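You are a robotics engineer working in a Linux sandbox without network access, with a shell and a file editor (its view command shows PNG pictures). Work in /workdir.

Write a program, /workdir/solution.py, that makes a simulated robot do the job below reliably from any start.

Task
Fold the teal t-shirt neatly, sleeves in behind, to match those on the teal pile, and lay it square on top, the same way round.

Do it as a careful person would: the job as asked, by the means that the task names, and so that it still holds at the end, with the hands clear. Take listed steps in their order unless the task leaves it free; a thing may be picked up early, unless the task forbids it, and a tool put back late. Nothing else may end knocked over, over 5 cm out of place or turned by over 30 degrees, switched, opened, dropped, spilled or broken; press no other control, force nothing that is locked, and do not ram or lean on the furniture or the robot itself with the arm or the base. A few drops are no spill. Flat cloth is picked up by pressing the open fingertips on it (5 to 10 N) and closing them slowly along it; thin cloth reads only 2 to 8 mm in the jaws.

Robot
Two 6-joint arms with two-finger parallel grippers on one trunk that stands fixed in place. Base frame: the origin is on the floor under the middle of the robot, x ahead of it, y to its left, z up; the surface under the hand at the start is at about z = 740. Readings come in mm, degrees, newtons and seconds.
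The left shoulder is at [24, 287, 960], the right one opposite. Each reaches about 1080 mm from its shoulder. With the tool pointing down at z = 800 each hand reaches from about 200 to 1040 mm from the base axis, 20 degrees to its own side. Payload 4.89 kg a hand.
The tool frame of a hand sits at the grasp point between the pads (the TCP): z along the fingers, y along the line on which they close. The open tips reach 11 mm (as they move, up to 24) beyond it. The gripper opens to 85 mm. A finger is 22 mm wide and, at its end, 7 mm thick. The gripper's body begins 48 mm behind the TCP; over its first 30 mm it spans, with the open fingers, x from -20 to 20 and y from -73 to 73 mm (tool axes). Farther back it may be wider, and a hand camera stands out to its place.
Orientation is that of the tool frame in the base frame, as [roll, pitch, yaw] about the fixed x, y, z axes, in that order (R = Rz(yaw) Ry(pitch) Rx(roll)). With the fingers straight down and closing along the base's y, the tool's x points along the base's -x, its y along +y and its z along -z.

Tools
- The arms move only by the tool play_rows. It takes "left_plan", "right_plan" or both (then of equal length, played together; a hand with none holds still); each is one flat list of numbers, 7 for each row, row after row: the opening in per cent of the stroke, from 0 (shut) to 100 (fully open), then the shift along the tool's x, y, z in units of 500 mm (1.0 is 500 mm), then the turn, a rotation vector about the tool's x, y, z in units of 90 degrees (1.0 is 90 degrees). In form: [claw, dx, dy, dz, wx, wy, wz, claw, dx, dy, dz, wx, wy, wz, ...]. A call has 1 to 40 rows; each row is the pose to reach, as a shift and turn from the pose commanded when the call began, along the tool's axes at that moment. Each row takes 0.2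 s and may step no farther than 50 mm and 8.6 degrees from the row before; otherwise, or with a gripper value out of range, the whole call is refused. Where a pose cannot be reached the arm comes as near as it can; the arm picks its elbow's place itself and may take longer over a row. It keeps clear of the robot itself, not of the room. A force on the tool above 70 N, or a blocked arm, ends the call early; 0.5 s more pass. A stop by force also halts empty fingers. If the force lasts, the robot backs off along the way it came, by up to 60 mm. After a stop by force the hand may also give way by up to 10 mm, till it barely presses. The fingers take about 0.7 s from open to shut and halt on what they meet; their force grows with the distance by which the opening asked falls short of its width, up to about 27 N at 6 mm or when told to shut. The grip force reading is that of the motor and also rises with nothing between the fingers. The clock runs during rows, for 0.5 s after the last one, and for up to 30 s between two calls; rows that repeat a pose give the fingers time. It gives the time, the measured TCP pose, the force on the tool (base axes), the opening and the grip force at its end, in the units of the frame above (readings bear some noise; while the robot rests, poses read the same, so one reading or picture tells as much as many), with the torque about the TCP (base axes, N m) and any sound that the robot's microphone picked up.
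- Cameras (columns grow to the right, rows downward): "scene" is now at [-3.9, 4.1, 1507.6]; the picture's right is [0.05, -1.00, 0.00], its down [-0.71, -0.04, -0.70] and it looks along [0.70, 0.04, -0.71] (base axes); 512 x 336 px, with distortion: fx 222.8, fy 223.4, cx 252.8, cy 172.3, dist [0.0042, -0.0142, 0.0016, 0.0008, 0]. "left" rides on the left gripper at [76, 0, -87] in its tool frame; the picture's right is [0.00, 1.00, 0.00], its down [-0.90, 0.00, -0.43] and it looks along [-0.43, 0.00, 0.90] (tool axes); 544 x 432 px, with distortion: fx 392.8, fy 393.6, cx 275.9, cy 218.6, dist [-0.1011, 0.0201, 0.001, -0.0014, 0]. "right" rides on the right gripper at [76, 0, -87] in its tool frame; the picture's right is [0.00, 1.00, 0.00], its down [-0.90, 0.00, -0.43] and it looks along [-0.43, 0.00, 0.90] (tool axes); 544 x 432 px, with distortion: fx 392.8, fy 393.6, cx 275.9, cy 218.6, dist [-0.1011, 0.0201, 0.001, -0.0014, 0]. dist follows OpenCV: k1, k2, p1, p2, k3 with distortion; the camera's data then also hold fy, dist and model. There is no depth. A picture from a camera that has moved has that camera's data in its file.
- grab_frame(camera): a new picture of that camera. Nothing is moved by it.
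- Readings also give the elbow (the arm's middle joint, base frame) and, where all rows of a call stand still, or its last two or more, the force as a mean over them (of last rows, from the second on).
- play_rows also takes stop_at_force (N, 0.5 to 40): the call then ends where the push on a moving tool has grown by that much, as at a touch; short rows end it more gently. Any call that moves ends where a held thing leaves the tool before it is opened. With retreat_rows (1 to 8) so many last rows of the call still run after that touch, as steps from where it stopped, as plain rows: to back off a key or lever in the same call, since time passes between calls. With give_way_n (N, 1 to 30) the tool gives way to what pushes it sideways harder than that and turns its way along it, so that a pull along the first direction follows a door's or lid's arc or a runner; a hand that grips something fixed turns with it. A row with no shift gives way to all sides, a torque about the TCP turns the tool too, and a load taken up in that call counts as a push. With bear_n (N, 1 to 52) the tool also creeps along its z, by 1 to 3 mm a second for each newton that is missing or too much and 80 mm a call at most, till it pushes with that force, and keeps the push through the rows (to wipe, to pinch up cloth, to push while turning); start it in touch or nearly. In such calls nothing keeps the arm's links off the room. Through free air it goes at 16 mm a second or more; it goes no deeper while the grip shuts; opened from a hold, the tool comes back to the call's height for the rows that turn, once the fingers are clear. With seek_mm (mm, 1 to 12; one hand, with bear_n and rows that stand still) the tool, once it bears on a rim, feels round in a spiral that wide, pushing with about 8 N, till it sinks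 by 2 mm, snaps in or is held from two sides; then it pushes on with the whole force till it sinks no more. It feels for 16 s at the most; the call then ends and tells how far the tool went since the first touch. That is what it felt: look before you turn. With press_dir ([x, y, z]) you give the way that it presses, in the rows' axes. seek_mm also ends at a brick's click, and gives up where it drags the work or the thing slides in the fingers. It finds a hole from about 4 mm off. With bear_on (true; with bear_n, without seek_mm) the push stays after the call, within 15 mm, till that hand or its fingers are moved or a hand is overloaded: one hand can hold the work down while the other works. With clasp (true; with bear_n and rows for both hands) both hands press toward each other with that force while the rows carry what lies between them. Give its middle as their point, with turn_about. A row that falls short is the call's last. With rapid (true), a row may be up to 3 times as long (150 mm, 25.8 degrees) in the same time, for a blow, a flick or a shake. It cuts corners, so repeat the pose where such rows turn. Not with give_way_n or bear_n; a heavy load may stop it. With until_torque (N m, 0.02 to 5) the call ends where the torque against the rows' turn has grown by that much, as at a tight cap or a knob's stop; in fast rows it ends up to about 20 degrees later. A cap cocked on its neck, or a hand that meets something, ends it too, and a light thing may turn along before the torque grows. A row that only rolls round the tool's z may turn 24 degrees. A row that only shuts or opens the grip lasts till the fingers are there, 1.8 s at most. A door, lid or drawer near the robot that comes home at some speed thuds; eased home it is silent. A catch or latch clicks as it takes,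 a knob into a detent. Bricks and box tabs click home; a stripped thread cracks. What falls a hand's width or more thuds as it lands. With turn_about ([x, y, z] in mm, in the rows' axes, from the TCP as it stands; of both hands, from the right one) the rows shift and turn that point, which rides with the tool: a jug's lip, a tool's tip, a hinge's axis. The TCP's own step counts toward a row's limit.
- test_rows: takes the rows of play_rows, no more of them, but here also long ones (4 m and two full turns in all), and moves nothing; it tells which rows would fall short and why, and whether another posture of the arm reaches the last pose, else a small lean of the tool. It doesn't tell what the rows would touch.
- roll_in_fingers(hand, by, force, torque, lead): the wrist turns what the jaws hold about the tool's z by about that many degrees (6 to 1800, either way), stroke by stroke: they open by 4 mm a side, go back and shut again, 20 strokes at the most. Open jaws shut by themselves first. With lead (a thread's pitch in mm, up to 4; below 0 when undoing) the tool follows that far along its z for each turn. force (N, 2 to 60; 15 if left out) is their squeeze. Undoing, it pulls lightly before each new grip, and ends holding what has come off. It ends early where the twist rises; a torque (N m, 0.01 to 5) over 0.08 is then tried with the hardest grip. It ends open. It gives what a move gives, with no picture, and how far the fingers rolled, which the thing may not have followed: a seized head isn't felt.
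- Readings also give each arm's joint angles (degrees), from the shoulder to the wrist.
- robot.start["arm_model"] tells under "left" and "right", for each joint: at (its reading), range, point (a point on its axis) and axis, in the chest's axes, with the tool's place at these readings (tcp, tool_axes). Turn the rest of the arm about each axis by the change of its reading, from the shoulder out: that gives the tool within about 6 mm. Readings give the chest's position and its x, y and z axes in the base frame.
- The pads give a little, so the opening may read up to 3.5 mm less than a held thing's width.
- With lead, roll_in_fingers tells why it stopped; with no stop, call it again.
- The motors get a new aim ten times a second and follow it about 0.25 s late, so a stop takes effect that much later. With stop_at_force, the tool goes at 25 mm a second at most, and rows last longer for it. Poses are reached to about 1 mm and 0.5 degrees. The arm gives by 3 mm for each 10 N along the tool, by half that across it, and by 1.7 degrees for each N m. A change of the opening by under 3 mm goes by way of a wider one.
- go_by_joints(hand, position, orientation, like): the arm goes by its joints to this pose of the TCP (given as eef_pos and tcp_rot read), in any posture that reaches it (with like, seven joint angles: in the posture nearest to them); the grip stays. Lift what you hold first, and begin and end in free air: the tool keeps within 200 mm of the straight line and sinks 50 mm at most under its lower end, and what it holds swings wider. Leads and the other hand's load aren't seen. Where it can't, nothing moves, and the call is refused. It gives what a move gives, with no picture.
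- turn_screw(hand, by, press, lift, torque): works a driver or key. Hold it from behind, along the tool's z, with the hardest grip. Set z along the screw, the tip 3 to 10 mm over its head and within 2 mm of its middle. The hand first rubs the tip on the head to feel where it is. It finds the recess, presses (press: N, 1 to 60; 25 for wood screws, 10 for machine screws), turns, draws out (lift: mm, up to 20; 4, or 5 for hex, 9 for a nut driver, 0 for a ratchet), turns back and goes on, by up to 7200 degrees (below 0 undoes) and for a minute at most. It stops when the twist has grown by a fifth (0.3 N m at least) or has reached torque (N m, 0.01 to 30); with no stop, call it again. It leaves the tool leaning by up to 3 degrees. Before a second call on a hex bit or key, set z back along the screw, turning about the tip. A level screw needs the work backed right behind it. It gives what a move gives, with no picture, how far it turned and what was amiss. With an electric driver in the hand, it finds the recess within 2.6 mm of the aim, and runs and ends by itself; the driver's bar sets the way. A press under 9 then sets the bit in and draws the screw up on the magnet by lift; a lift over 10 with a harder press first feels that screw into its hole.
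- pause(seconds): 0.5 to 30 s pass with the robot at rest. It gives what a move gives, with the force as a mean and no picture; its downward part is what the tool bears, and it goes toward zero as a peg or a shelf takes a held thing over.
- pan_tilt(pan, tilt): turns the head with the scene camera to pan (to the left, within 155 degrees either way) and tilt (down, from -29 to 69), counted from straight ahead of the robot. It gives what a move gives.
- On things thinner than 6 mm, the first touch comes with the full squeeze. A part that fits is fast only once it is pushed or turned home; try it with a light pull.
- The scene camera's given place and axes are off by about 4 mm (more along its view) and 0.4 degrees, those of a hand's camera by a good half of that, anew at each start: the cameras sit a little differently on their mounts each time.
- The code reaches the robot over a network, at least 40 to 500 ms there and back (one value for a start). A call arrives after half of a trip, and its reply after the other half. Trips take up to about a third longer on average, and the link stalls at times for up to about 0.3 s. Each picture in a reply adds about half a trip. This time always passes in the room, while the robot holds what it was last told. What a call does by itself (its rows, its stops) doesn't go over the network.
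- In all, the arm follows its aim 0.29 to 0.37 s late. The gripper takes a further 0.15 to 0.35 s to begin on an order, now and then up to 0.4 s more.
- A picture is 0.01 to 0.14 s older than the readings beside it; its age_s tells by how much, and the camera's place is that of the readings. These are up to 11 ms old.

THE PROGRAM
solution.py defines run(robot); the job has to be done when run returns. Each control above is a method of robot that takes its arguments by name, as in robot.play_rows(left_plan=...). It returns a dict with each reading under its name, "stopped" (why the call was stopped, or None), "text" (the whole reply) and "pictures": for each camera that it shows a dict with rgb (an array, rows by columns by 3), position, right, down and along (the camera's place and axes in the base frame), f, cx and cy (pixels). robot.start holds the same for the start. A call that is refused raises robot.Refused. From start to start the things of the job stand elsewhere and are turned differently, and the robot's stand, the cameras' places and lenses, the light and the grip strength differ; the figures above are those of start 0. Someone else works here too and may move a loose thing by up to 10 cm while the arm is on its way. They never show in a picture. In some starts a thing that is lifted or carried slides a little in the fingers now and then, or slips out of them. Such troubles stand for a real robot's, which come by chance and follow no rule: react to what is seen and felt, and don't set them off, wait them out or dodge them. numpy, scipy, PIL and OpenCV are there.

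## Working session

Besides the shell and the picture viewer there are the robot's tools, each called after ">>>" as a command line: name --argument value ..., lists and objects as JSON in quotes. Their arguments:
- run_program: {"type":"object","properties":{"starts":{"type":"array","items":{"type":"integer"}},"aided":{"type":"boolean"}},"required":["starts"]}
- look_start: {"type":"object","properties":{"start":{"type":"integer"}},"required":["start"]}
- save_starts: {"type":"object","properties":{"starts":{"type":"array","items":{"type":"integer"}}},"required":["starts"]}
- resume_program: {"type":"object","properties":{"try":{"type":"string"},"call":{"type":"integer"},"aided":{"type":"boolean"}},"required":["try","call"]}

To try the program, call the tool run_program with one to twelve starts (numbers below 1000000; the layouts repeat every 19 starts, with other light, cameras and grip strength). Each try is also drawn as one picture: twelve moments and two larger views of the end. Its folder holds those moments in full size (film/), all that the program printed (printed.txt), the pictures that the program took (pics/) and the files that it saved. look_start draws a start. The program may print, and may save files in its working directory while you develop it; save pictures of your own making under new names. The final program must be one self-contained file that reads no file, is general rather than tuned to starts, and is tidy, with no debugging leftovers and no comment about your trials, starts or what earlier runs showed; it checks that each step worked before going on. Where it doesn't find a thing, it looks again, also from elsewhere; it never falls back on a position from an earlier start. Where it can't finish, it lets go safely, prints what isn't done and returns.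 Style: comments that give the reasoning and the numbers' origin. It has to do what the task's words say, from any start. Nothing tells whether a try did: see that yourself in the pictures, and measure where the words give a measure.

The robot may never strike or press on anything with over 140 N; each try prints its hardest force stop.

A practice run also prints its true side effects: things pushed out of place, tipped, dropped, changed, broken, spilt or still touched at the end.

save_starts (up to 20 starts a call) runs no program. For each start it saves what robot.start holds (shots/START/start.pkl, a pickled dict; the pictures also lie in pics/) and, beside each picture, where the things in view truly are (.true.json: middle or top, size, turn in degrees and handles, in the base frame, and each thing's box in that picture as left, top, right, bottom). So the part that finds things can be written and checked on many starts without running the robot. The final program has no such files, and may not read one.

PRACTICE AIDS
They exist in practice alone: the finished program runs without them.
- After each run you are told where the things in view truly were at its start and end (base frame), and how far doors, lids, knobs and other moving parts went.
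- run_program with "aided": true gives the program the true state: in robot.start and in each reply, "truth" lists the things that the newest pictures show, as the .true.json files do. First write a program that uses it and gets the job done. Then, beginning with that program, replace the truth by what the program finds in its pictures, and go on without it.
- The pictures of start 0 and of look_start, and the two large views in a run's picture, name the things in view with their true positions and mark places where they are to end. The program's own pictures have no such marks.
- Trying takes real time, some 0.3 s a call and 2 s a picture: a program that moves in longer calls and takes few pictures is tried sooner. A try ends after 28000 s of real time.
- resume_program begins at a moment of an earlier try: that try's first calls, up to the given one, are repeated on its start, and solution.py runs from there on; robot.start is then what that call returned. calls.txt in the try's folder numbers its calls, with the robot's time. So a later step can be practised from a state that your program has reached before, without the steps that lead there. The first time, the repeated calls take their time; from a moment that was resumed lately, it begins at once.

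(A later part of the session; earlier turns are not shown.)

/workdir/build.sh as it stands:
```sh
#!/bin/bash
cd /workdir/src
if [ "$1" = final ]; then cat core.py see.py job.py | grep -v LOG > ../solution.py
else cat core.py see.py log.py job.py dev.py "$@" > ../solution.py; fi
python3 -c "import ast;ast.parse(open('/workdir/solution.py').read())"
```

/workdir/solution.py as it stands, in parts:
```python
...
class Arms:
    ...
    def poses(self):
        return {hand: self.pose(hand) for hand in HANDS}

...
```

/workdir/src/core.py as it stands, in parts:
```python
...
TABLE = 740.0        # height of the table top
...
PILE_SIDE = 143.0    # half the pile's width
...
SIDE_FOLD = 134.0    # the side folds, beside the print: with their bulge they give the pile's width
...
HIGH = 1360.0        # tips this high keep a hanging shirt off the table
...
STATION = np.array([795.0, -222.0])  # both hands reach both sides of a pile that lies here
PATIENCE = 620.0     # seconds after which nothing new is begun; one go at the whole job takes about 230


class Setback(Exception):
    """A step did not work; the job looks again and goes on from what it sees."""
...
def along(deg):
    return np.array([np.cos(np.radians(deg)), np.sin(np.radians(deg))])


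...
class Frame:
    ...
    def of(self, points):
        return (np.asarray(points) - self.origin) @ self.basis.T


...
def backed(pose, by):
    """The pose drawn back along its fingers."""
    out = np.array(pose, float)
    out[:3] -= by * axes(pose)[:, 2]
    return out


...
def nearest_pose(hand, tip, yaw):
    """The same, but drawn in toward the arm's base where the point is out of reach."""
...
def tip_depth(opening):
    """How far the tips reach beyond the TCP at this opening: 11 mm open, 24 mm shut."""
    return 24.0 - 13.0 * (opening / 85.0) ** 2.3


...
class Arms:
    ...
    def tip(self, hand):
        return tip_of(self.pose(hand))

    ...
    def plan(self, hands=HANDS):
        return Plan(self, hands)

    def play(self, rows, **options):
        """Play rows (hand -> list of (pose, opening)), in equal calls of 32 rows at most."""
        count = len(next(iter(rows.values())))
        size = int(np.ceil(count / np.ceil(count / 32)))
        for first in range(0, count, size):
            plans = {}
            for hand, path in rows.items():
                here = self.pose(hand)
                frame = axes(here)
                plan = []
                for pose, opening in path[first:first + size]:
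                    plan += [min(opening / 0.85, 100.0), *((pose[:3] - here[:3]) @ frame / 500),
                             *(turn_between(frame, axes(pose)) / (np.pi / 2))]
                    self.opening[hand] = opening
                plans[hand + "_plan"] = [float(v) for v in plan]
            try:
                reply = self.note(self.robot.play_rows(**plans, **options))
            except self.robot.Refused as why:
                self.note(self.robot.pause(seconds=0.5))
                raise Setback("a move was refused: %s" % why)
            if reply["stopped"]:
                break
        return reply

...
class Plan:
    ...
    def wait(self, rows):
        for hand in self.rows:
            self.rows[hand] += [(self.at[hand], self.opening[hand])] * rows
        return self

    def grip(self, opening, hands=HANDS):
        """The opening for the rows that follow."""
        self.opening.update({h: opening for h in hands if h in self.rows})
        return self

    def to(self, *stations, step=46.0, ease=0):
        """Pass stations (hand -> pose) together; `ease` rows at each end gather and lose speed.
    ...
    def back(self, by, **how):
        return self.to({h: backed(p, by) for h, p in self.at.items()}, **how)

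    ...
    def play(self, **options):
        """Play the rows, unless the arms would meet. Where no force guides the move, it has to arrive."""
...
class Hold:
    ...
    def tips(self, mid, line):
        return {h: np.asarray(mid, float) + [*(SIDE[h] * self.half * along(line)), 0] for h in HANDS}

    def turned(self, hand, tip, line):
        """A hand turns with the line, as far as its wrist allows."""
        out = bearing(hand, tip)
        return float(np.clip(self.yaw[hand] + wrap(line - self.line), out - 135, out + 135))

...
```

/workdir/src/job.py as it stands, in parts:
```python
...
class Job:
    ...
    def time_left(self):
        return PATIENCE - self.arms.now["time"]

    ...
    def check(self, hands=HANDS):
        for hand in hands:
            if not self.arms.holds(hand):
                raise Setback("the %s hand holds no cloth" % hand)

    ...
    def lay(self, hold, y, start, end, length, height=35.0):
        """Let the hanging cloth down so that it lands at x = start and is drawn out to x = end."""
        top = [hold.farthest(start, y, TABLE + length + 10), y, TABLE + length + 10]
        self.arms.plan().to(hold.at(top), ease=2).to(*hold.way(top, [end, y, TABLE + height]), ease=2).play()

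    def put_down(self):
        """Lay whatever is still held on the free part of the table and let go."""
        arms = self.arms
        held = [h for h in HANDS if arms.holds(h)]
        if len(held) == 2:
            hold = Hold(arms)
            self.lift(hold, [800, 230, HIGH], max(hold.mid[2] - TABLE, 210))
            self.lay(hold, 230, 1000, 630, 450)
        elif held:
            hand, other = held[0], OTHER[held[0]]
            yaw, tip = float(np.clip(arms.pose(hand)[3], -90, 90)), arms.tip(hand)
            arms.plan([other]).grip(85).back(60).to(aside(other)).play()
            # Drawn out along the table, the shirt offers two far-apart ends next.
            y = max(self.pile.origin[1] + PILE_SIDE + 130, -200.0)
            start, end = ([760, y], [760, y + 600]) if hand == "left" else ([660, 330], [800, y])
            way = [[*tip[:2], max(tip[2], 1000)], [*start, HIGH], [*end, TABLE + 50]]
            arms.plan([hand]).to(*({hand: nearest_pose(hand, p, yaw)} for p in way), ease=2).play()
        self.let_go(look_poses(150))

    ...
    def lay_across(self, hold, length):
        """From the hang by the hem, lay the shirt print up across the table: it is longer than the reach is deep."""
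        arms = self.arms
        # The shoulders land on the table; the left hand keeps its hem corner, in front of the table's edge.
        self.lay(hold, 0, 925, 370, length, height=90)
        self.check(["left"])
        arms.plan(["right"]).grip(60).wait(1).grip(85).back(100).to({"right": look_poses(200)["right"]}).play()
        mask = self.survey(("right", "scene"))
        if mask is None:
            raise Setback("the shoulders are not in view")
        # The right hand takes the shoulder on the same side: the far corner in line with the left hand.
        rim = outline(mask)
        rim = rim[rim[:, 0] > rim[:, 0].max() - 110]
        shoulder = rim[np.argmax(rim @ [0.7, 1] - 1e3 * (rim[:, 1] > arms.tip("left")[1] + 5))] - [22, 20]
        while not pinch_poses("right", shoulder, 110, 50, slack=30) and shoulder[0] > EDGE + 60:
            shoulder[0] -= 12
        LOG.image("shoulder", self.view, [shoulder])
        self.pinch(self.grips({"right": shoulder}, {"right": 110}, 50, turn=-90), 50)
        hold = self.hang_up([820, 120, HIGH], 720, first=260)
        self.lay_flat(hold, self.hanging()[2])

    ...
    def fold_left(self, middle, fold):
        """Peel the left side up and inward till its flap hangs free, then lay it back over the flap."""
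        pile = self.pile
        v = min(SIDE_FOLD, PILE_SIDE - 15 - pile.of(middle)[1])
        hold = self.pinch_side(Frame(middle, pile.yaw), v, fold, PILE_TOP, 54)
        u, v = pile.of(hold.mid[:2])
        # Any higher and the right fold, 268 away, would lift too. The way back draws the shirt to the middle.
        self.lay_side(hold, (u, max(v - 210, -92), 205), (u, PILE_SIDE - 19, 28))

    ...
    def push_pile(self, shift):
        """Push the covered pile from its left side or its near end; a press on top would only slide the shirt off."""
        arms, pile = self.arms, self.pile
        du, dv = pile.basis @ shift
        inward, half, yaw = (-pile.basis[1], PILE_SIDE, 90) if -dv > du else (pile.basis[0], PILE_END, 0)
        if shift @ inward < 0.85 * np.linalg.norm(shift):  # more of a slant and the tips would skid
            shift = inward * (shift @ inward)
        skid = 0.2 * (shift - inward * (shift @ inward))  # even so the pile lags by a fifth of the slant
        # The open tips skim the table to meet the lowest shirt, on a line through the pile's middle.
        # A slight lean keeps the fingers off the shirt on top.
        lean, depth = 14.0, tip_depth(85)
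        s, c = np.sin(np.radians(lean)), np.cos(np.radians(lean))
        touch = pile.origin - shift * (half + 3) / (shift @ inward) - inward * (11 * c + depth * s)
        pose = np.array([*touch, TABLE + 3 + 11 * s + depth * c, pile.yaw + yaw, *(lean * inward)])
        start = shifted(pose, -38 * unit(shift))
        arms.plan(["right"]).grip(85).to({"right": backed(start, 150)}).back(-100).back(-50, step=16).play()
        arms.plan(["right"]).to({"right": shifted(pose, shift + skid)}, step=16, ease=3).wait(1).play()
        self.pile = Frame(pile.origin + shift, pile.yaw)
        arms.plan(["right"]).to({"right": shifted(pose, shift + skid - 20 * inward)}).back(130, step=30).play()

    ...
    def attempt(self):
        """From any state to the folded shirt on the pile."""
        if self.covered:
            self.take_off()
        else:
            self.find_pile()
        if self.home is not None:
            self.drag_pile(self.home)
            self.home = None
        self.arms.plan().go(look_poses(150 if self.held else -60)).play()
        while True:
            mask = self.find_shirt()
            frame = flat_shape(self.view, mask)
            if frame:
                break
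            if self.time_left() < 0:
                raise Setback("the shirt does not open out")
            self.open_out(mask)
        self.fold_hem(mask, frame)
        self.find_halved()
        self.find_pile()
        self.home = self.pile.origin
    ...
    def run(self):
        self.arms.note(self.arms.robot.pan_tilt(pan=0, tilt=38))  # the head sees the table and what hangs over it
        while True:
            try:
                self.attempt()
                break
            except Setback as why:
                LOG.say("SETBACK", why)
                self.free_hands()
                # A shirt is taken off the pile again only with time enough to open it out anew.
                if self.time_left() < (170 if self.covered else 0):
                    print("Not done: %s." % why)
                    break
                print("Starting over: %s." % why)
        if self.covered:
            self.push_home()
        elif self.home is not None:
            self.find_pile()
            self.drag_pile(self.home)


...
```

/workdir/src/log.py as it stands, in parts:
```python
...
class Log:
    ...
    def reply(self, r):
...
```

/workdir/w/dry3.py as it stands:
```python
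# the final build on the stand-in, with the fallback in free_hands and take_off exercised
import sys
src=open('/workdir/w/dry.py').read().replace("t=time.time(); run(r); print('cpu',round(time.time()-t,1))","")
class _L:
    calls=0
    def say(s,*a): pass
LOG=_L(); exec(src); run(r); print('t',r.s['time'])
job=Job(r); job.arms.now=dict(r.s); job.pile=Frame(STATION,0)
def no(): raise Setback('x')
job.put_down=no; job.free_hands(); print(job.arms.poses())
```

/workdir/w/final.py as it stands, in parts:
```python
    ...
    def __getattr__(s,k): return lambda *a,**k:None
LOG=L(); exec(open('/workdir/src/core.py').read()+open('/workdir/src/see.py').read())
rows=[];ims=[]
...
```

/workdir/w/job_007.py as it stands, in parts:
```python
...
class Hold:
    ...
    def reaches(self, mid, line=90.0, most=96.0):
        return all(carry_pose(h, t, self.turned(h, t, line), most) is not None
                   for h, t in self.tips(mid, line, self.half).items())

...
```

View /workdir/runs/017_start89/film.png

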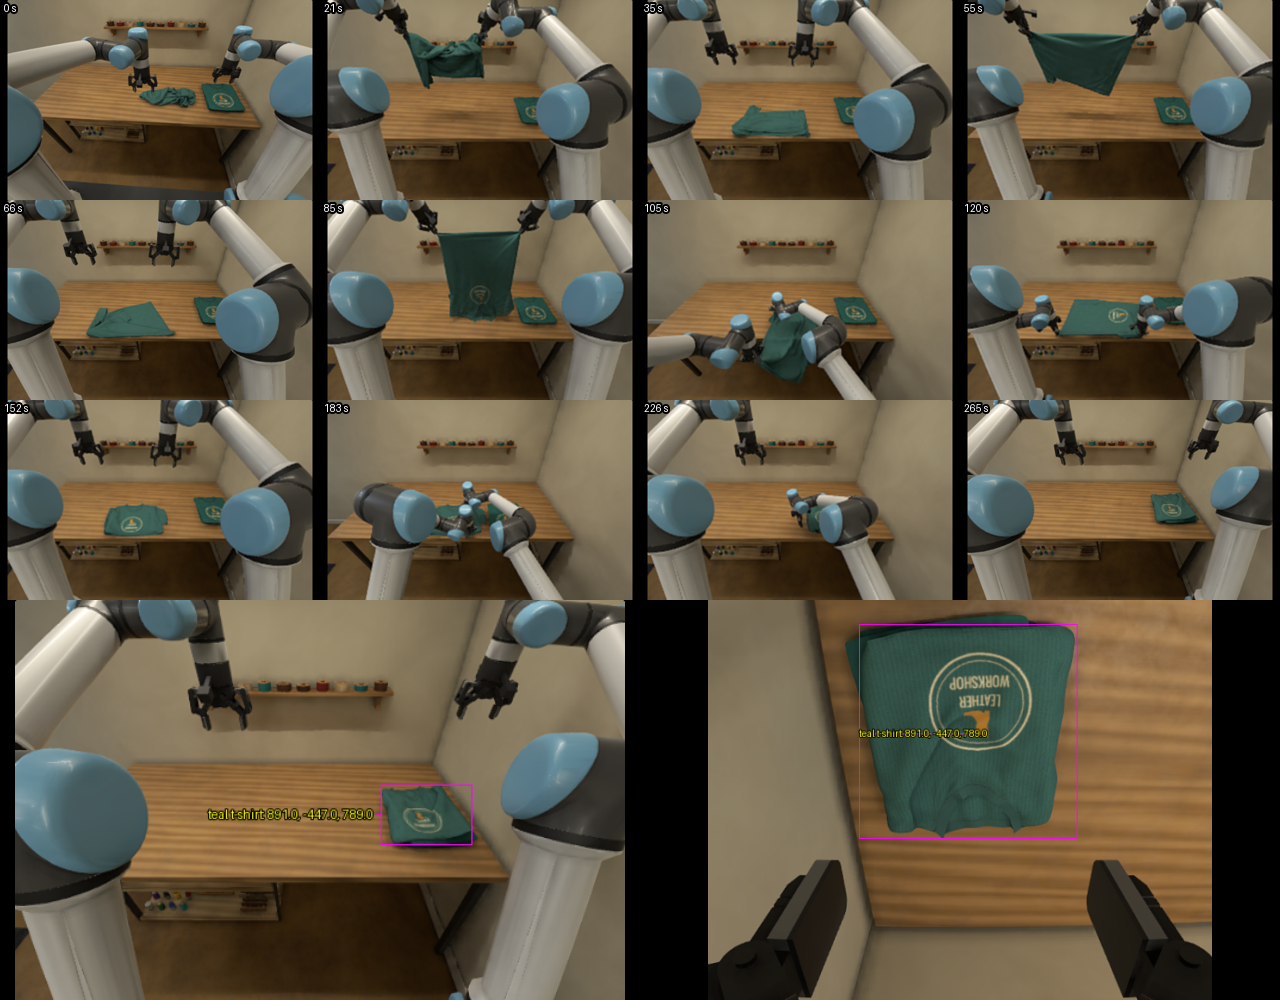

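```bash
cd /workdir && python3 - <<'EOF'
p='src/job.py'; s=open(p).read()
def rep(a,b):
    global s
    assert s.count(a)==1,(s.count(a),a)
    s=s.replace(a,b)
rep('''        # The shoulders land on the table; the left hand keeps its hem corner, in front of the table's edge.
        self.lay(hold, 0, 925, 370, length, height=90)
        self.check(["left"])
''','''        # The shoulders land as far out as the right hand reaches. The left hand then draws its side straight, to
        # beyond the table's edge; the right hand stays over the table, or the overhang would pull the shirt off.
        self.lay(hold, 0, 925, 740, length, height=length - 175)
        ends = hold.tips([390 - hold.half * along(132)[0], hold.half * (1 - along(132)[1]), TABLE + 80], 132)
        arms.plan().to({h: nearest_pose(h, t, hold.turned(h, t, 90)) for h, t in ends.items()}, ease=2).play()
        self.check(["left"])
''')
rep('''            # Drawn out along the table, the shirt offers two far-apart ends next.
            y = max(self.pile.origin[1] + PILE_SIDE + 130, -200.0)
            start, end = ([760, y], [760, y + 600]) if hand == "left" else ([660, 330], [800, y])
            way = [[*tip[:2], max(tip[2], 1000)], [*start, HIGH], [*end, TABLE + 50]]
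            arms.plan([hand]).to(*({hand: nearest_pose(hand, p, yaw)} for p in way), ease=2).play()
''','''            # The shirt may hang in front of the table: from 880 above it, even its diagonal clears the edge.
            # Then drawn out along the table, it offers two far-apart ends next.
            y = max(self.pile.origin[1] + PILE_SIDE + 130, -200.0)
            start, end = ([780, y], [780, y + 600]) if hand == "left" else ([700, 280], [800, y])
            way = [[*tip[:2], max(tip[2], 1000)], [760, 80, TABLE + 880], [*start, HIGH], [*end, TABLE + 50]]
            way = [{hand: nearest_pose(hand, p, yaw)} for p in way]
            arms.plan([hand]).to(*way[:2], ease=2).wait(6).to(*way[2:], ease=2).play()
''')
rep('''        v = min(SIDE_FOLD, PILE_SIDE - 15 - pile.of(middle)[1])
''','''        # The outer finger, 34 from the fold line, should stand on the pile too; nearer than 115 the print would tip.
        v = np.clip(PILE_SIDE - 36 - pile.of(middle)[1], 115, SIDE_FOLD)
''')
rep('''        # A slight lean keeps the fingers off the shirt on top.
        lean, depth = 14.0, tip_depth(85)
''','''        # The lean keeps the gripper 18 mm off the shirt on top, whose fold bulges over the pile's side.
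        lean, depth = 26.0, tip_depth(85)
''')
rep('''        while True:
            try:
                self.attempt()
''','''        for count in itertools.count(1):
            try:
                self.attempt()
''')
rep('''                if self.time_left() < (170 if self.covered else 0):
''','''                if count == ATTEMPTS or self.time_left() < (170 if self.covered else 0):
''')
open(p,'w').write(s)
p='src/core.py'; s=open(p).read()
rep('''one go at the whole job takes about 230
''','''one go at the whole job takes about 230
ATTEMPTS = 8         # so many setbacks mean that looking again does not help
''')
rep('''        if reply["stopped"]:
            raise Setback("a move was stopped: " + reply["stopped"][:120])
''','''        if "left the tool" in (reply["stopped"] or "") and all(self.opening.values()):
            self.arms.plan(self.at).to(self.at, step=24).play()  # cloth only clung to the open fingers
        elif reply["stopped"]:
            raise Setback("a move was stopped: " + reply["stopped"][:120])
''')
open(p,'w').write(s)
EOF
grep -h "left the tool" runs/017_start87/printed.txt runs/014_start54/log.txt; ./build.sh; cat w/dry.py | head -120; cat w/dry2.py
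```

```text
Not done: a move was stopped: stopped in row 4 (right hand): the held thing left the tool; the commanded pose is now the measured one.
[9 t=12 r=102] stopped: stopped in row 10 (left hand): the held thing left the tool; the commanded pose is now the measured one
"""Dry run with stored and synthetic top views."""
import sys,os,pickle,time,glob,numpy as np,cv2
sys.path.insert(0,'/workdir/w'); from fake import Fake
k=int(sys.argv[1]); os.makedirs(f'/tmp/dry_start{k}',exist_ok=True); os.chdir(f'/tmp/dry_start{k}'); os.system('rm -f *')
exec(open('/workdir/solution.py').read())
L=lambda s,n: pickle.load(open(f'/workdir/runs/007_start{s}/d{n}.pkl','rb'))[0]
def real(s,n,dx=0):
    v,c=from_above(L(s,n),748); sh=int(-dx/CELL); return np.roll(v,sh,0),np.roll(c,sh,0)
def synth(poly,o,yaw):
    f=Frame(o,yaw); v=np.zeros((*GRID.shape[:2],3),'u1'); v[:]=(170,120,70)
    P=np.array(poly,float); P=np.vstack([P,P[::-1]*[1,-1]])
    cv2.fillPoly(v,[to_cell(f.at(P[:,0],P[:,1])).astype('i4')],(45,100,90)); cv2.circle(v,tuple(int(q) for q in to_cell(f.origin)),30,(210,200,170),3)
    return v,hues(v)[0]>0.05
half=[(235,77),(185,225),(-112,225)]
views=[real(15,'005_look'),real(15,'016_look'),real(15,'026_look'),real(15,'035_shoulder'),real(15,'045_look',12+8*(k%3)),*[synth(half,(710,220),4*(k%3-1))]*2]
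hangs=[(350,500,False),(430,300,False),(645,450,True),(570,600,k%4>1)]
pics=dict(zip(('left','right','scene'),L(15,'005_look')))
home=[(891,-483),(815,-584),(861,-474)][k%3]; pyaw=[3,-1,-4][k%3]
def survey(self,cameras=None,height=0,tag=''):
    self.view,cloth=views.pop(0)
    u,v=np.moveaxis(self.pile.of(GRID),-1,0); cloth=cloth&(GRID[...,0]>570)&~((abs(u)<235)&(v<158))&(GRID[...,1]>-310)
    return blobs(cloth,25000)[0]
def fp(self):
    self.arms.plan().grip(85).to(over(home if self.pile is None else self.pile.origin)).play()
    if self.pile is None: self.pile=Frame(home,pyaw)
def lo(self,xy,height):
    self.arms.plan().grip(85).to(over(xy)).play()
    self.view,c=synth([(235,77),(205,134),(-112,134)],self.pile.at(-66,-10),self.pile.yaw); return c
Job.look_over=lo
Job.survey=survey; Job.hanging=lambda s: hangs.pop(0); Job.find_pile=fp
op=Arms.play
def gap_between(a,b): return float((np.linalg.norm(a[:,None,:3]-b[None,:,:3],axis=2)-a[:,None,3]-b[None,:,3]).min())
def play(self,rows,**o):
    n=len(next(iter(rows.values()))); worst=[1e9,0,0,1e9,1e9,0]
    for i in range(n if 'stop_at_force' not in o else 1):
        P={h:rows[h][i][0] if h in rows else self.pose(h) for h in HANDS}; A={h:Arm(h,p) for h,p in P.items()}
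        B={h:a.balls() for h,a in A.items()}
        worst=[min(worst[0],gap_between(*B.values())),max(worst[1],*(a.span for a in A.values())),max(worst[2],*(abs(a.roll) for a in A.values())),min(worst[3],*((b[:,2]-b[:,3]).min() for b in B.values())),
               min(worst[4],(B['right'][B['right'][:,0]>300][:,1]-B['right'][B['right'][:,0]>300][:,3]).min()-home[1]),max(worst[5],*(np.hypot(*p[4:]) for p in P.values()))]
        if os.environ.get('V') and LOG.calls>=int(os.environ['V']): LOG.say('      ',*[f'{tip_of(p).round()} {p[3:].round()}' for p in P.values()],round(gap_between(*B.values())))
    LOG.say('   !!' if worst[0]<40 or worst[1]>803 or worst[2]>150 or worst[4]<-195 else '     ',n,'gap/span/roll/low/wall/lean',np.array(worst).round())
    if 'stop_at_force' in o:
        d=np.linalg.norm(self.tip('left')-self.tip('right')); tgt=[530,610,445,580][4-len(hangs)]
        rows={h:[(self.pose(h)+np.r_[unit(r[-1][0][:3]-self.pose(h)[:3])*min(45,(tgt-d)/2),0,0,0],0)] for h,r in rows.items()}; o={}
    return op(self,rows,**o)
Arms.play=play
r=Fake(lambda c,s:pics[c]); r.s['left_grasp_force']=r.s['right_grasp_force']=25
t=time.time(); run(r); print('cpu',round(time.time()-t,1))
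import sys
src=open('/workdir/w/dry.py').read().replace("t=time.time(); run(r); print('cpu',round(time.time()-t,1))","")
exec(src)
TWO_HALVES=9
if len(sys.argv)>2:
    job=Job(r); job.pile=Frame(STATION if sys.argv[3]=='s' else home,0); hand=sys.argv[2]
    job.arms.plan().to(look_poses(100)).play()
    job.arms.plan().grip(0,[hand]).to({'left':nearest_pose('left',[820,500,1360],60),'right':nearest_pose('right',[820,-100,1360],-40)}).play()
    job.arms.holds=lambda h:h==hand
    LOG.say('put_down'); job.put_down(); LOG.say(job.held)
else: run(r)
```

```bash
cd /workdir && sed -i 's/should stand on the pile too; nearer than 115 the print would tip\./should stand on the pile too; 115 keeps the fold off the print./' src/job.py && ./build.sh && for k in 0 1 2; do python3 w/dry.py $k; done; grep -c . /tmp/dry_start0/log.txt; grep -n -A22 "kind hem" /tmp/dry_start0/log.txt | cut -c1-200; for k in 0 1 2; do echo; grep "!!\|SETBACK\|SHORT" /tmp/dry_start$k/log.txt | cut -c1-150; tail -14 /tmp/dry_start$k/log.txt | cut -c1-150; done
```

```text
cpu 2.2
cpu 2.3
cpu 3.2
125
32:[19 t=67 r=1]   kind hem away
33-[19 t=67 r=1]       15 gap/span/roll/low/wall/lean [283. 786.  67. 902.  17.  57.]
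34-[20 t=71 r=1]       14 gap/span/roll/low/wall/lean [243. 778.  76. 822.  45.   0.]
35-[21 t=74 r=1]       12 gap/span/roll/low/wall/lean [269. 780.  76. 822.  70.   6.]
36-[22 t=78 r=1] pinch {'right': array([829.7, 203.1, 762.9,  20. ,  22.6,   8.2])}
37-[22 t=78 r=1]       16 gap/span/roll/low/wall/lean [161. 790.  51. 760. 131.  24.]
38-[23 t=82 r=1]       19 gap/span/roll/low/wall/lean [167. 790.  51. 759. 222.  24.]
39-[24 t=86 r=1]   shut [(array([831.3, 203.7, 759.2]), 4.0, 25.0)]
40-[24 t=86 r=1]       21 gap/span/roll/low/wall/lean [168. 788.  83. 775.  63.  42.]
41-[25 t=91 r=1]       4 gap/span/roll/low/wall/lean [359. 784.  80. 902.  53.  42.]
42-[26 t=92 r=1]   taut 509
43-[26 t=92 r=1]       28 gap/span/roll/low/wall/lean [324. 786.  84. 777.  33.  75.]
44-[27 t=99 r=1]   let go [(array([590. , 377.7, 775. ]), 4.0, 25.0), (array([ 590. , -123.7,  775. ]), 4.0, 25.0)]
45-[27 t=99 r=1]       15 gap/span/roll/low/wall/lean [235. 777.  84. 777.  90.   3.]
46-[28 t=102 r=1]   ring 1.0
47-[28 t=102 r=1] shape [813.3  29.2] 270.0 643.0 409.0 216.0 -219.0
48-[28 t=102 r=1] pinch {'left': array([995.7, 143.8, 762.7,   3.6,  20. ,   1.3]), 'right': array([632.9, 120.9, 760.2,   3.6,   0. ,   0. ])}
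49-[28 t=102 r=1]       17 gap/span/roll/low/wall/lean [ 45. 789.  30. 758. 112.  20.]
50-[29 t=107 r=1]       19 gap/span/roll/low/wall/lean [ 56. 789.  30. 758. 188.  20.]
51-[30 t=111 r=1]   shut [(array([997. , 143.9, 759. ]), 4.0, 25.0), (array([632.9, 120.9, 756.2]), 4.0, 25.0)]
52-[30 t=111 r=1]       25 gap/span/roll/low/wall/lean [ 58. 786.  82. 770. 101.  45.]
53-[31 t=117 r=1]       21 gap/span/roll/low/wall/lean [230. 785.  82. 770. 104.  45.]
54-[32 t=122 r=1]   let go [(array([631. , 408.8, 768. ]), 4.0, 25.0), (array([631.,  36., 768.]), 4.0, 25.0)]

[43 t=156 r=2]    !! 7 gap/span/roll/low/wall/lean [ 28. 777.  30. 760. 167.  12.]
[44 t=158 r=2]    !! 19 gap/span/roll/low/wall/lean [ 30. 770.  29. 760. 174.  12.]
[45 t=163 r=2]    !! 3 gap/span/roll/low/wall/lean [ 28. 770.  30. 760. 170.  12.]
[46 t=164 r=2]    !! 6 gap/span/roll/low/wall/lean [ 28. 770.  30. 760. 167.  12.]
[47 t=166 r=2]    !! 19 gap/span/roll/low/wall/lean [ 30. 770.  29. 760. 174.  12.]
[48 t=171 r=2]    !! 16 gap/span/roll/low/wall/lean [ 37. 785.  37. 770.  62.  15.]
[52 t=185 r=2]    !! 16 gap/span/roll/low/wall/lean [ 39. 792.  37. 796.  45.   0.]
[55 t=195 r=2]    !! 7 gap/span/roll/low/wall/lean [ 22. 773.  37. 796.  76.   0.]
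[56 t=197 r=2]    !! 19 gap/span/roll/low/wall/lean [ 21. 746.  37. 796.  79.   0.]
[57 t=202 r=2]    !! 3 gap/span/roll/low/wall/lean [ 22. 754.  37. 796.  77.   0.]
[58 t=203 r=2]    !! 6 gap/span/roll/low/wall/lean [ 22. 764.  37. 796.  76.   0.]
[59 t=205 r=2]    !! 19 gap/span/roll/low/wall/lean [ 21. 746.  37. 796.  79.   0.]
[60 t=210 r=2]    !! 12 gap/span/roll/low/wall/lean [ 27. 776.  46. 803. -15.  21.]
[61 t=213 r=2]       14 gap/span/roll/low/wall/lean [ 55. 773.  46. 809. -10.  20.]
[62 t=216 r=2]   let go [(array([ 626.1, -103.8,  807. ]), 4.0, 25.0), (array([853.8, -91.9, 807. ]), 4.0, 25.0)]
[62 t=216 r=2]       16 gap/span/roll/low/wall/lean [ 75. 783.  35. 809.  49.  12.]
[63 t=220 r=2]       1 gap/span/roll/low/wall/lean [291. 757.   8. 902.  54.   0.]
[64 t=221 r=2]   ring 1.0
[64 t=221 r=2]   top [-64.6 -10. ] {'left': 0, 'right': 0, 'end': 0}
[64 t=221 r=2]       1 gap/span/roll/low/wall/lean [291. 757.   8. 902.  54.   0.]
[65 t=222 r=2]       20 gap/span/roll/low/wall/lean [ 90. 780.  63. 740.  65.  26.]
[66 t=227 r=2]       25 gap/span/roll/low/wall/lean [250. 752.  88. 740.  32.  26.]
[67 t=233 r=3]       6 gap/span/roll/low/wall/lean [334. 752.  86. 740.  41.  26.]
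[68 t=235 r=3]       13 gap/span/roll/low/wall/lean [ 333.  773.   77.  886. -141.   24.]
[69 t=238 r=3]   pushed [ 891.5 -481.7] [ 891. -483.]
[69 t=238 r=3]       1 gap/span/roll/low/wall/lean [ 405.  773.   15.  902. -140.    6.]
[70 t=239 r=3] end

[28 t=103 r=1]    !! 17 gap/span/roll/low/wall/lean [ 28. 784.  30. 758. 206.  24.]
[43 t=158 r=2]    !! 7 gap/span/roll/low/wall/lean [ 33. 768.  26. 761. 270.  16.]
[44 t=160 r=2]    !! 19 gap/span/roll/low/wall/lean [ 32. 766.  26. 760. 279.  16.]
[45 t=164 r=2]    !! 4 gap/span/roll/low/wall/lean [ 33. 766.  26. 761. 274.  16.]
[46 t=166 r=2]    !! 6 gap/span/roll/low/wall/lean [ 33. 766.  26. 761. 270.  16.]
[47 t=168 r=2]    !! 19 gap/span/roll/low/wall/lean [ 32. 766.  26. 760. 279.  16.]
[48 t=173 r=2]    !! 16 gap/span/roll/low/wall/lean [ 37. 781.  32. 770. 158.  24.]
[55 t=197 r=2]    !! 7 gap/span/roll/low/wall/lean [ 25. 779.  32. 796. 176.   0.]
[56 t=199 r=2]    !! 19 gap/span/roll/low/wall/lean [ 24. 752.  32. 796. 179.   0.]
[57 t=203 r=2]    !! 3 gap/span/roll/low/wall/lean [ 25. 760.  32. 796. 177.   0.]
[58 t=205 r=2]    !! 6 gap/span/roll/low/wall/lean [ 25. 770.  32. 796. 176.   0.]
[59 t=207 r=2]    !! 19 gap/span/roll/low/wall/lean [ 24. 752.  32. 796. 179.   0.]
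[60 t=211 r=2]    !! 12 gap/span/roll/low/wall/lean [ 30. 778.  42. 803.  82.  18.]
[65 t=224 r=3]    !! 19 gap/span/roll/low/wall/lean [107. 806.  60. 733. 168.  26.]
[61 t=215 r=2]       14 gap/span/roll/low/wall/lean [ 59. 774.  42. 809.  87.  17.]
[62 t=218 r=2]   let go [(array([635.3, -92.2, 807. ]), 4.0, 25.0), (array([863.3, -96.2, 807. ]), 4.0, 25.0)]
[62 t=218 r=2]       16 gap/span/roll/low/wall/lean [ 80. 790.  30. 809. 150.  12.]
[63 t=222 r=2]       1 gap/span/roll/low/wall/lean [291. 758.   8. 902. 155.   0.]
[64 t=223 r=3]   ring 1.0
[64 t=223 r=3]   top [-64.7  -9.6] {'left': 0, 'right': 0, 'end': 0}
[64 t=223 r=3]       1 gap/span/roll/low/wall/lean [291. 758.   8. 902. 155.   0.]
[65 t=224 r=3]    !! 19 gap/span/roll/low/wall/lean [107. 806.  60. 733. 168.  26.]
[66 t=229 r=3]       29 gap/span/roll/low/wall/lean [273. 752.  92. 733.  78.  26.]
[67 t=235 r=3]       6 gap/span/roll/low/wall/lean [354. 752.  90. 740.  95.  26.]
[68 t=237 r=3]       12 gap/span/roll/low/wall/lean [ 356.  756.   80.  889. -117.   24.]
[69 t=241 r=3]   pushed [ 814.8 -584. ] [ 815. -584.]
[69 t=241 r=3]       1 gap/span/roll/low/wall/lean [ 430.  756.   25.  902. -117.    0.]
[70 t=242 r=3] end

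[28 t=102 r=2]    !! 17 gap/span/roll/low/wall/lean [ 28. 791.  29. 758. 108.  24.]
[43 t=155 r=2]    !! 7 gap/span/roll/low/wall/lean [ 23. 762.  25. 761. 161.  20.]
[44 t=157 r=2]    !! 19 gap/span/roll/low/wall/lean [ 22. 762.  25. 760. 172.  20.]
[45 t=162 r=2]    !! 4 gap/span/roll/low/wall/lean [ 23. 762.  25. 761. 167.  20.]
[46 t=164 r=2]    !! 6 gap/span/roll/low/wall/lean [ 23. 762.  25. 761. 161.  20.]
[47 t=166 r=2]    !! 19 gap/span/roll/low/wall/lean [ 22. 762.  25. 760. 172.  20.]
[48 t=170 r=2]    !! 16 gap/span/roll/low/wall/lean [ 27. 781.  28. 770.  47.  19.]
[55 t=194 r=3]    !! 7 gap/span/roll/low/wall/lean [ 27. 782.  28. 796.  65.   0.]
[56 t=196 r=3]    !! 19 gap/span/roll/low/wall/lean [ 26. 756.  28. 796.  67.   0.]
[57 t=201 r=3]    !! 3 gap/span/roll/low/wall/lean [ 27. 764.  28. 796.  66.   0.]
[58 t=202 r=3]    !! 6 gap/span/roll/low/wall/lean [ 27. 774.  28. 796.  65.   0.]
[59 t=204 r=3]    !! 19 gap/span/roll/low/wall/lean [ 26. 756.  28. 796.  67.   0.]
[60 t=209 r=3]    !! 12 gap/span/roll/low/wall/lean [ 33. 783.  39. 803. -31.  15.]
[65 t=222 r=3]    !! 19 gap/span/roll/low/wall/lean [ 96. 806.  56. 737.  58.  26.]
[61 t=212 r=3]       14 gap/span/roll/low/wall/lean [ 63. 778.  39. 809. -26.  15.]
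[62 t=216 r=3]   let go [(array([642.4, -84.2, 807. ]), 4.0, 25.0), (array([ 869.9, -100.1,  807. ]), 4.0, 25.0)]
[62 t=216 r=3]       16 gap/span/roll/low/wall/lean [ 84. 794.  26. 809.  39.  12.]
[63 t=220 r=3]       1 gap/span/roll/low/wall/lean [291. 757.   8. 902.  45.   0.]
[64 t=221 r=3]   ring 1.0
[64 t=221 r=3]   top [-63.9  -7.9] {'left': 0, 'right': 0, 'end': 0}
[64 t=221 r=3]       1 gap/span/roll/low/wall/lean [291. 757.   8. 902.  45.   0.]
[65 t=222 r=3]    !! 19 gap/span/roll/low/wall/lean [ 96. 806.  56. 737.  58.  26.]
[66 t=226 r=3]       24 gap/span/roll/low/wall/lean [262. 752.  79. 737.  29.  26.]
[67 t=232 r=3]       6 gap/span/roll/low/wall/lean [335. 752.  78. 740.  38.  26.]
[68 t=234 r=3]       12 gap/span/roll/low/wall/lean [ 332.  778.   68.  889. -144.   24.]
[69 t=237 r=3]   pushed [ 859.2 -474.1] [ 861. -474.]
[69 t=237 r=3]       1 gap/span/roll/low/wall/lean [ 403.  777.   14.  902. -144.    0.]
[70 t=238 r=4] end
```

```bash
cd /workdir && for a in "3 left s" "4 left h" "5 right s" "6 right h"; do python3 w/dry2.py $a; echo "== $a"; cat /tmp/dry_start${a%% *}/log.txt | cut -c1-170; done
```

```text
== 3 left s
[0 t=0 r=0]       8 gap/span/roll/low/wall/lean [233. 781.  18. 902.  24.   0.]
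[1 t=2 r=0]       9 gap/span/roll/low/wall/lean [259. 785.  54. 902.  65.  39.]
[2 t=5 r=0] put_down
[2 t=5 r=0]       14 gap/span/roll/low/wall/lean [ 388.  791.   53.  902. -130.   39.]
[3 t=9 r=0]       45 gap/span/roll/low/wall/lean [ 308.  783.   83.  792. -130.   78.]
[5 t=19 r=0]   let go [(array([780., 651., 790.]), 4.0, 25.0), (array([ 480., -480., 1150.]), 85.0, 25.0)]
[5 t=19 r=0]       17 gap/span/roll/low/wall/lean [ 238.  772.   32.  792. -130.    6.]
[6 t=23 r=0] [array([780., 651.])]
== 4 left h
[0 t=0 r=0]       8 gap/span/roll/low/wall/lean [233. 781.  18. 902. 125.   0.]
[1 t=2 r=1]       9 gap/span/roll/low/wall/lean [259. 785.  54. 902. 166.  39.]
[2 t=5 r=1] put_down
[2 t=5 r=1]       14 gap/span/roll/low/wall/lean [388. 791.  53. 902. -29.  39.]
[3 t=9 r=1]       47 gap/span/roll/low/wall/lean [257. 783.  96. 792. -29.  78.]
[5 t=20 r=1]   let go [(array([780., 400., 790.]), 4.0, 25.0), (array([ 480., -480., 1150.]), 85.0, 25.0)]
[5 t=20 r=1]       17 gap/span/roll/low/wall/lean [238. 772.  51. 792. -29.   6.]
[6 t=24 r=1] [array([780., 400.])]
== 5 right s
[0 t=0 r=0]       8 gap/span/roll/low/wall/lean [233. 781.  18. 902.  15.   0.]
[1 t=2 r=1]       9 gap/span/roll/low/wall/lean [259. 785.  54. 902.  56.  39.]
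[2 t=5 r=1] put_down
[2 t=5 r=1]    !! 12 gap/span/roll/low/wall/lean [363. 805.  54. 902.  56.  39.]
[3 t=8 r=1]       39 gap/span/roll/low/wall/lean [275. 793.  82. 792.  62.  96.]
[5 t=18 r=1]   let go [(array([ 480.,  680., 1150.]), 85.0, 25.0), (array([800.,  51., 790.]), 4.0, 25.0)]
[5 t=18 r=1]       15 gap/span/roll/low/wall/lean [238. 796.  64. 792.  93.   6.]
[6 t=21 r=1] [array([800.,  51.])]
== 6 right h
[0 t=0 r=0]       8 gap/span/roll/low/wall/lean [233. 781.  18. 902.  24.   0.]
[1 t=2 r=0]       9 gap/span/roll/low/wall/lean [259. 785.  54. 902.  65.  39.]
[2 t=5 r=0] put_down
[2 t=5 r=0]    !! 12 gap/span/roll/low/wall/lean [363. 805.  54. 902.  65.  39.]
[3 t=8 r=0]       42 gap/span/roll/low/wall/lean [276. 793.  82. 792.  37.  96.]
[5 t=18 r=1]   let go [(array([ 480.,  680., 1150.]), 85.0, 25.0), (array([ 800., -200.,  790.]), 4.0, 25.0)]
[5 t=18 r=1]       15 gap/span/roll/low/wall/lean [238. 772.  48. 792.  33.   6.]
[6 t=22 r=1] [array([ 800., -200.])]
```

```bash
cd /workdir && python3 - <<'EOF'
p='src/job.py'; s=open(p).read()
def rep(a,b):
    global s
    assert s.count(a)==1,(s.count(a),a)
    s=s.replace(a,b)
rep('[760, 80, TABLE + 880]','[750, 0, TABLE + 880]')
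rep('''        arms.plan(["right"]).grip(85).to({"right": backed(start, 150)}).back(-100).back(-50, step=16).play()
''','''        near = backed(start, 45)
        plan = arms.plan(["right"]).grip(85).to({"right": near + [0, 0, 100, 0, 0, 0]}, {"right": near})
        plan.to({"right": start}, step=16).play()
''')
rep('''shift + skid - 20 * inward)}).back(130, step=30).play()''','''shift + skid - 20 * inward)}).back(100, step=30).play()''')
open(p,'w').write(s)
EOF
./build.sh && for k in 0 1 2; do python3 w/dry.py $k; tail -7 /tmp/dry_start$k/log.txt | cut -c1-150; done;  for a in "4 left h" "6 right h"; do python3 w/dry2.py $a; echo "== $a"; cat /tmp/dry_start${a%% *}/log.txt | cut -c1-170; done; grep -n "back(-" src/job.py
```

```text
cpu 3.7
[65 t=222 r=4]       18 gap/span/roll/low/wall/lean [116. 752.  63. 740.  64.  26.]
[66 t=227 r=4]       25 gap/span/roll/low/wall/lean [250. 752.  88. 740.  32.  26.]
[67 t=233 r=4]       5 gap/span/roll/low/wall/lean [342. 752.  86. 740.  41.  26.]
[68 t=234 r=4]       13 gap/span/roll/low/wall/lean [ 340.  773.   78.  861. -141.   24.]
[69 t=238 r=4]   pushed [ 891.5 -481.7] [ 891. -483.]
[69 t=238 r=4]       1 gap/span/roll/low/wall/lean [ 405.  773.   15.  902. -140.    6.]
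[70 t=239 r=4] end
cpu 3.0
[65 t=224 r=3]    !! 17 gap/span/roll/low/wall/lean [130. 806.  60. 740. 167.  26.]
[66 t=228 r=3]       30 gap/span/roll/low/wall/lean [270. 776.  92. 740.  78.  26.]
[67 t=235 r=3]       5 gap/span/roll/low/wall/lean [364. 752.  90. 740.  95.  26.]
[68 t=237 r=3]       12 gap/span/roll/low/wall/lean [ 364.  756.   81.  864. -117.   24.]
[69 t=240 r=3]   pushed [ 814.8 -584. ] [ 815. -584.]
[69 t=240 r=3]       1 gap/span/roll/low/wall/lean [ 430.  756.   25.  902. -117.    0.]
[70 t=241 r=3] end
cpu 3.0
[65 t=222 r=3]       17 gap/span/roll/low/wall/lean [119. 784.  56. 740.  57.  26.]
[66 t=226 r=3]       24 gap/span/roll/low/wall/lean [260. 752.  79. 740.  29.  26.]
[67 t=232 r=3]       5 gap/span/roll/low/wall/lean [341. 752.  78. 740.  38.  26.]
[68 t=233 r=3]       12 gap/span/roll/low/wall/lean [ 338.  778.   69.  864. -144.   24.]
[69 t=237 r=3]   pushed [ 859.2 -474.1] [ 861. -474.]
[69 t=237 r=3]       1 gap/span/roll/low/wall/lean [ 403.  777.   14.  902. -144.    0.]
[70 t=238 r=3] end
== 4 left h
[0 t=0 r=0]       8 gap/span/roll/low/wall/lean [233. 781.  18. 902. 125.   0.]
[1 t=2 r=0]       9 gap/span/roll/low/wall/lean [259. 785.  54. 902. 166.  39.]
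[2 t=5 r=0] put_down
[2 t=5 r=0]       14 gap/span/roll/low/wall/lean [388. 791.  53. 902. -29.  39.]
[3 t=9 r=1]       47 gap/span/roll/low/wall/lean [257. 785.  96. 792. -29.  84.]
[5 t=20 r=1]   let go [(array([780., 400., 790.]), 4.0, 25.0), (array([ 480., -480., 1150.]), 85.0, 25.0)]
[5 t=20 r=1]       17 gap/span/roll/low/wall/lean [238. 772.  51. 792. -29.   6.]
[6 t=24 r=1] [array([780., 400.])]
== 6 right h
[0 t=0 r=1]       8 gap/span/roll/low/wall/lean [233. 781.  18. 902.  24.   0.]
[1 t=2 r=1]       9 gap/span/roll/low/wall/lean [259. 785.  54. 902.  65.  39.]
[2 t=5 r=1] put_down
[2 t=5 r=1]    !! 12 gap/span/roll/low/wall/lean [363. 805.  54. 902.  65.  39.]
[3 t=8 r=1]       41 gap/span/roll/low/wall/lean [278. 785.  82. 792.  37.  84.]
[5 t=18 r=1]   let go [(array([ 480.,  680., 1150.]), 85.0, 25.0), (array([ 800., -200.,  790.]), 4.0, 25.0)]
[5 t=18 r=1]       15 gap/span/roll/low/wall/lean [238. 772.  48. 792.  33.   6.]
[6 t=22 r=1] [array([ 800., -200.])]
131:        plan.back(-60).back(-34, step=14).play()  # the last 16 mm are felt
416:            arms.plan(["right"]).grip(85).to({"right": backed(pose, 90)}).back(-90, step=24, ease=1).play()
```

```bash
cd /workdir && python3 - <<'EOF'
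p='src/job.py'; s=open(p).read()
def rep(a,b):
    global s
    assert s.count(a)==1,(s.count(a),a)
    s=s.replace(a,b)
rep('''        plan.back(-60).back(-34, step=14).play()  # the last 16 mm are felt
''','''        plan.to({h: backed(p, 50) for h, p in poses.items()}).back(-34, step=14).play()  # the last 16 mm are felt
''')
open(p,'w').write(s)
EOF
./build.sh && for k in 0 1 2; do python3 w/dry.py $k; grep -c "SETBACK\|SHORT" /tmp/dry_start$k/log.txt; tail -1 /tmp/dry_start$k/log.txt; done; ./build.sh final && python3 w/dry3.py 0 && awk 'length>120' solution.py; python3 -m pyflakes solution.py 2>/dev/null; cp solution.py w/sol_018.py; diff w/sol_017.py solution.py
```

```text
cpu 3.4
0
[70 t=239 r=4] end
cpu 2.9
0
[70 t=241 r=3] end
cpu 3.6
0
[70 t=238 r=4] end
t 238.79999999999993
{'left': array([6.70000000e+02, 2.40000000e+02, 1.32000000e+03, 0.00000000e+00,
       1.05233784e-37, 8.59299058e-22]), 'right': array([ 7.50046223e+02, -4.60365687e+02,  1.31618795e+03,  2.30926389e-14,
        5.98943405e+00, -3.55921084e-01])}
40a41
> ATTEMPTS = 8         # so many setbacks mean that looking again does not help
398c399,401
<         if reply["stopped"]:
---
>         if "left the tool" in (reply["stopped"] or "") and all(self.opening.values()):
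>             self.arms.plan(self.at).to(self.at, step=24).play()  # cloth only clung to the open fingers
>         elif reply["stopped"]:
879c882
<         plan.back(-60).back(-34, step=14).play()  # the last 16 mm are felt
---
>         plan.to({h: backed(p, 50) for h, p in poses.items()}).back(-34, step=14).play()  # the last 16 mm are felt
964c967,968
<             # Drawn out along the table, the shirt offers two far-apart ends next.
---
>             # The shirt may hang in front of the table: from 880 above it, even its diagonal clears the edge.
>             # Then drawn out along the table, it offers two far-apart ends next.
966,968c970,973
<             start, end = ([760, y], [760, y + 600]) if hand == "left" else ([660, 330], [800, y])
<             way = [[*tip[:2], max(tip[2], 1000)], [*start, HIGH], [*end, TABLE + 50]]
<             arms.plan([hand]).to(*({hand: nearest_pose(hand, p, yaw)} for p in way), ease=2).play()
---
>             start, end = ([780, y], [780, y + 600]) if hand == "left" else ([700, 280], [800, y])
>             way = [[*tip[:2], max(tip[2], 1000)], [750, 0, TABLE + 880], [*start, HIGH], [*end, TABLE + 50]]
>             way = [{hand: nearest_pose(hand, p, yaw)} for p in way]
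>             arms.plan([hand]).to(*way[:2], ease=2).wait(6).to(*way[2:], ease=2).play()
1036,1037c1041,1045
<         # The shoulders land on the table; the left hand keeps its hem corner, in front of the table's edge.
<         self.lay(hold, 0, 925, 370, length, height=90)
---
>         # The shoulders land as far out as the right hand reaches. The left hand then draws its side straight, to
>         # beyond the table's edge; the right hand stays over the table, or the overhang would pull the shirt off.
>         self.lay(hold, 0, 925, 740, length, height=length - 175)
>         ends = hold.tips([390 - hold.half * along(132)[0], hold.half * (1 - along(132)[1]), TABLE + 80], 132)
>         arms.plan().to({h: nearest_pose(h, t, hold.turned(h, t, 90)) for h, t in ends.items()}, ease=2).play()
1132c1140,1141
<         v = min(SIDE_FOLD, PILE_SIDE - 15 - pile.of(middle)[1])
---
>         # The outer finger, 34 from the fold line, should stand on the pile too; 115 keeps the fold off the print.
>         v = np.clip(PILE_SIDE - 36 - pile.of(middle)[1], 115, SIDE_FOLD)
1164,1165c1173,1174
<         # A slight lean keeps the fingers off the shirt on top.
<         lean, depth = 14.0, tip_depth(85)
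---
>         # The lean keeps the gripper 18 mm off the shirt on top, whose fold bulges over the pile's side.
>         lean, depth = 26.0, tip_depth(85)
1170c1179,1181
<         arms.plan(["right"]).grip(85).to({"right": backed(start, 150)}).back(-100).back(-50, step=16).play()
---
>         near = backed(start, 45)
>         plan = arms.plan(["right"]).grip(85).to({"right": near + [0, 0, 100, 0, 0, 0]}, {"right": near})
>         plan.to({"right": start}, step=16).play()
1173c1184
<         arms.plan(["right"]).to({"right": shifted(pose, shift + skid - 20 * inward)}).back(130, step=30).play()
---
>         arms.plan(["right"]).to({"right": shifted(pose, shift + skid - 20 * inward)}).back(100, step=30).play()
1253c1264
<         while True:
---
>         for count in itertools.count(1):
1260c1271
<                 if self.time_left() < (170 if self.covered else 0):
---
>                 if count == ATTEMPTS or self.time_left() < (170 if self.covered else 0):
```

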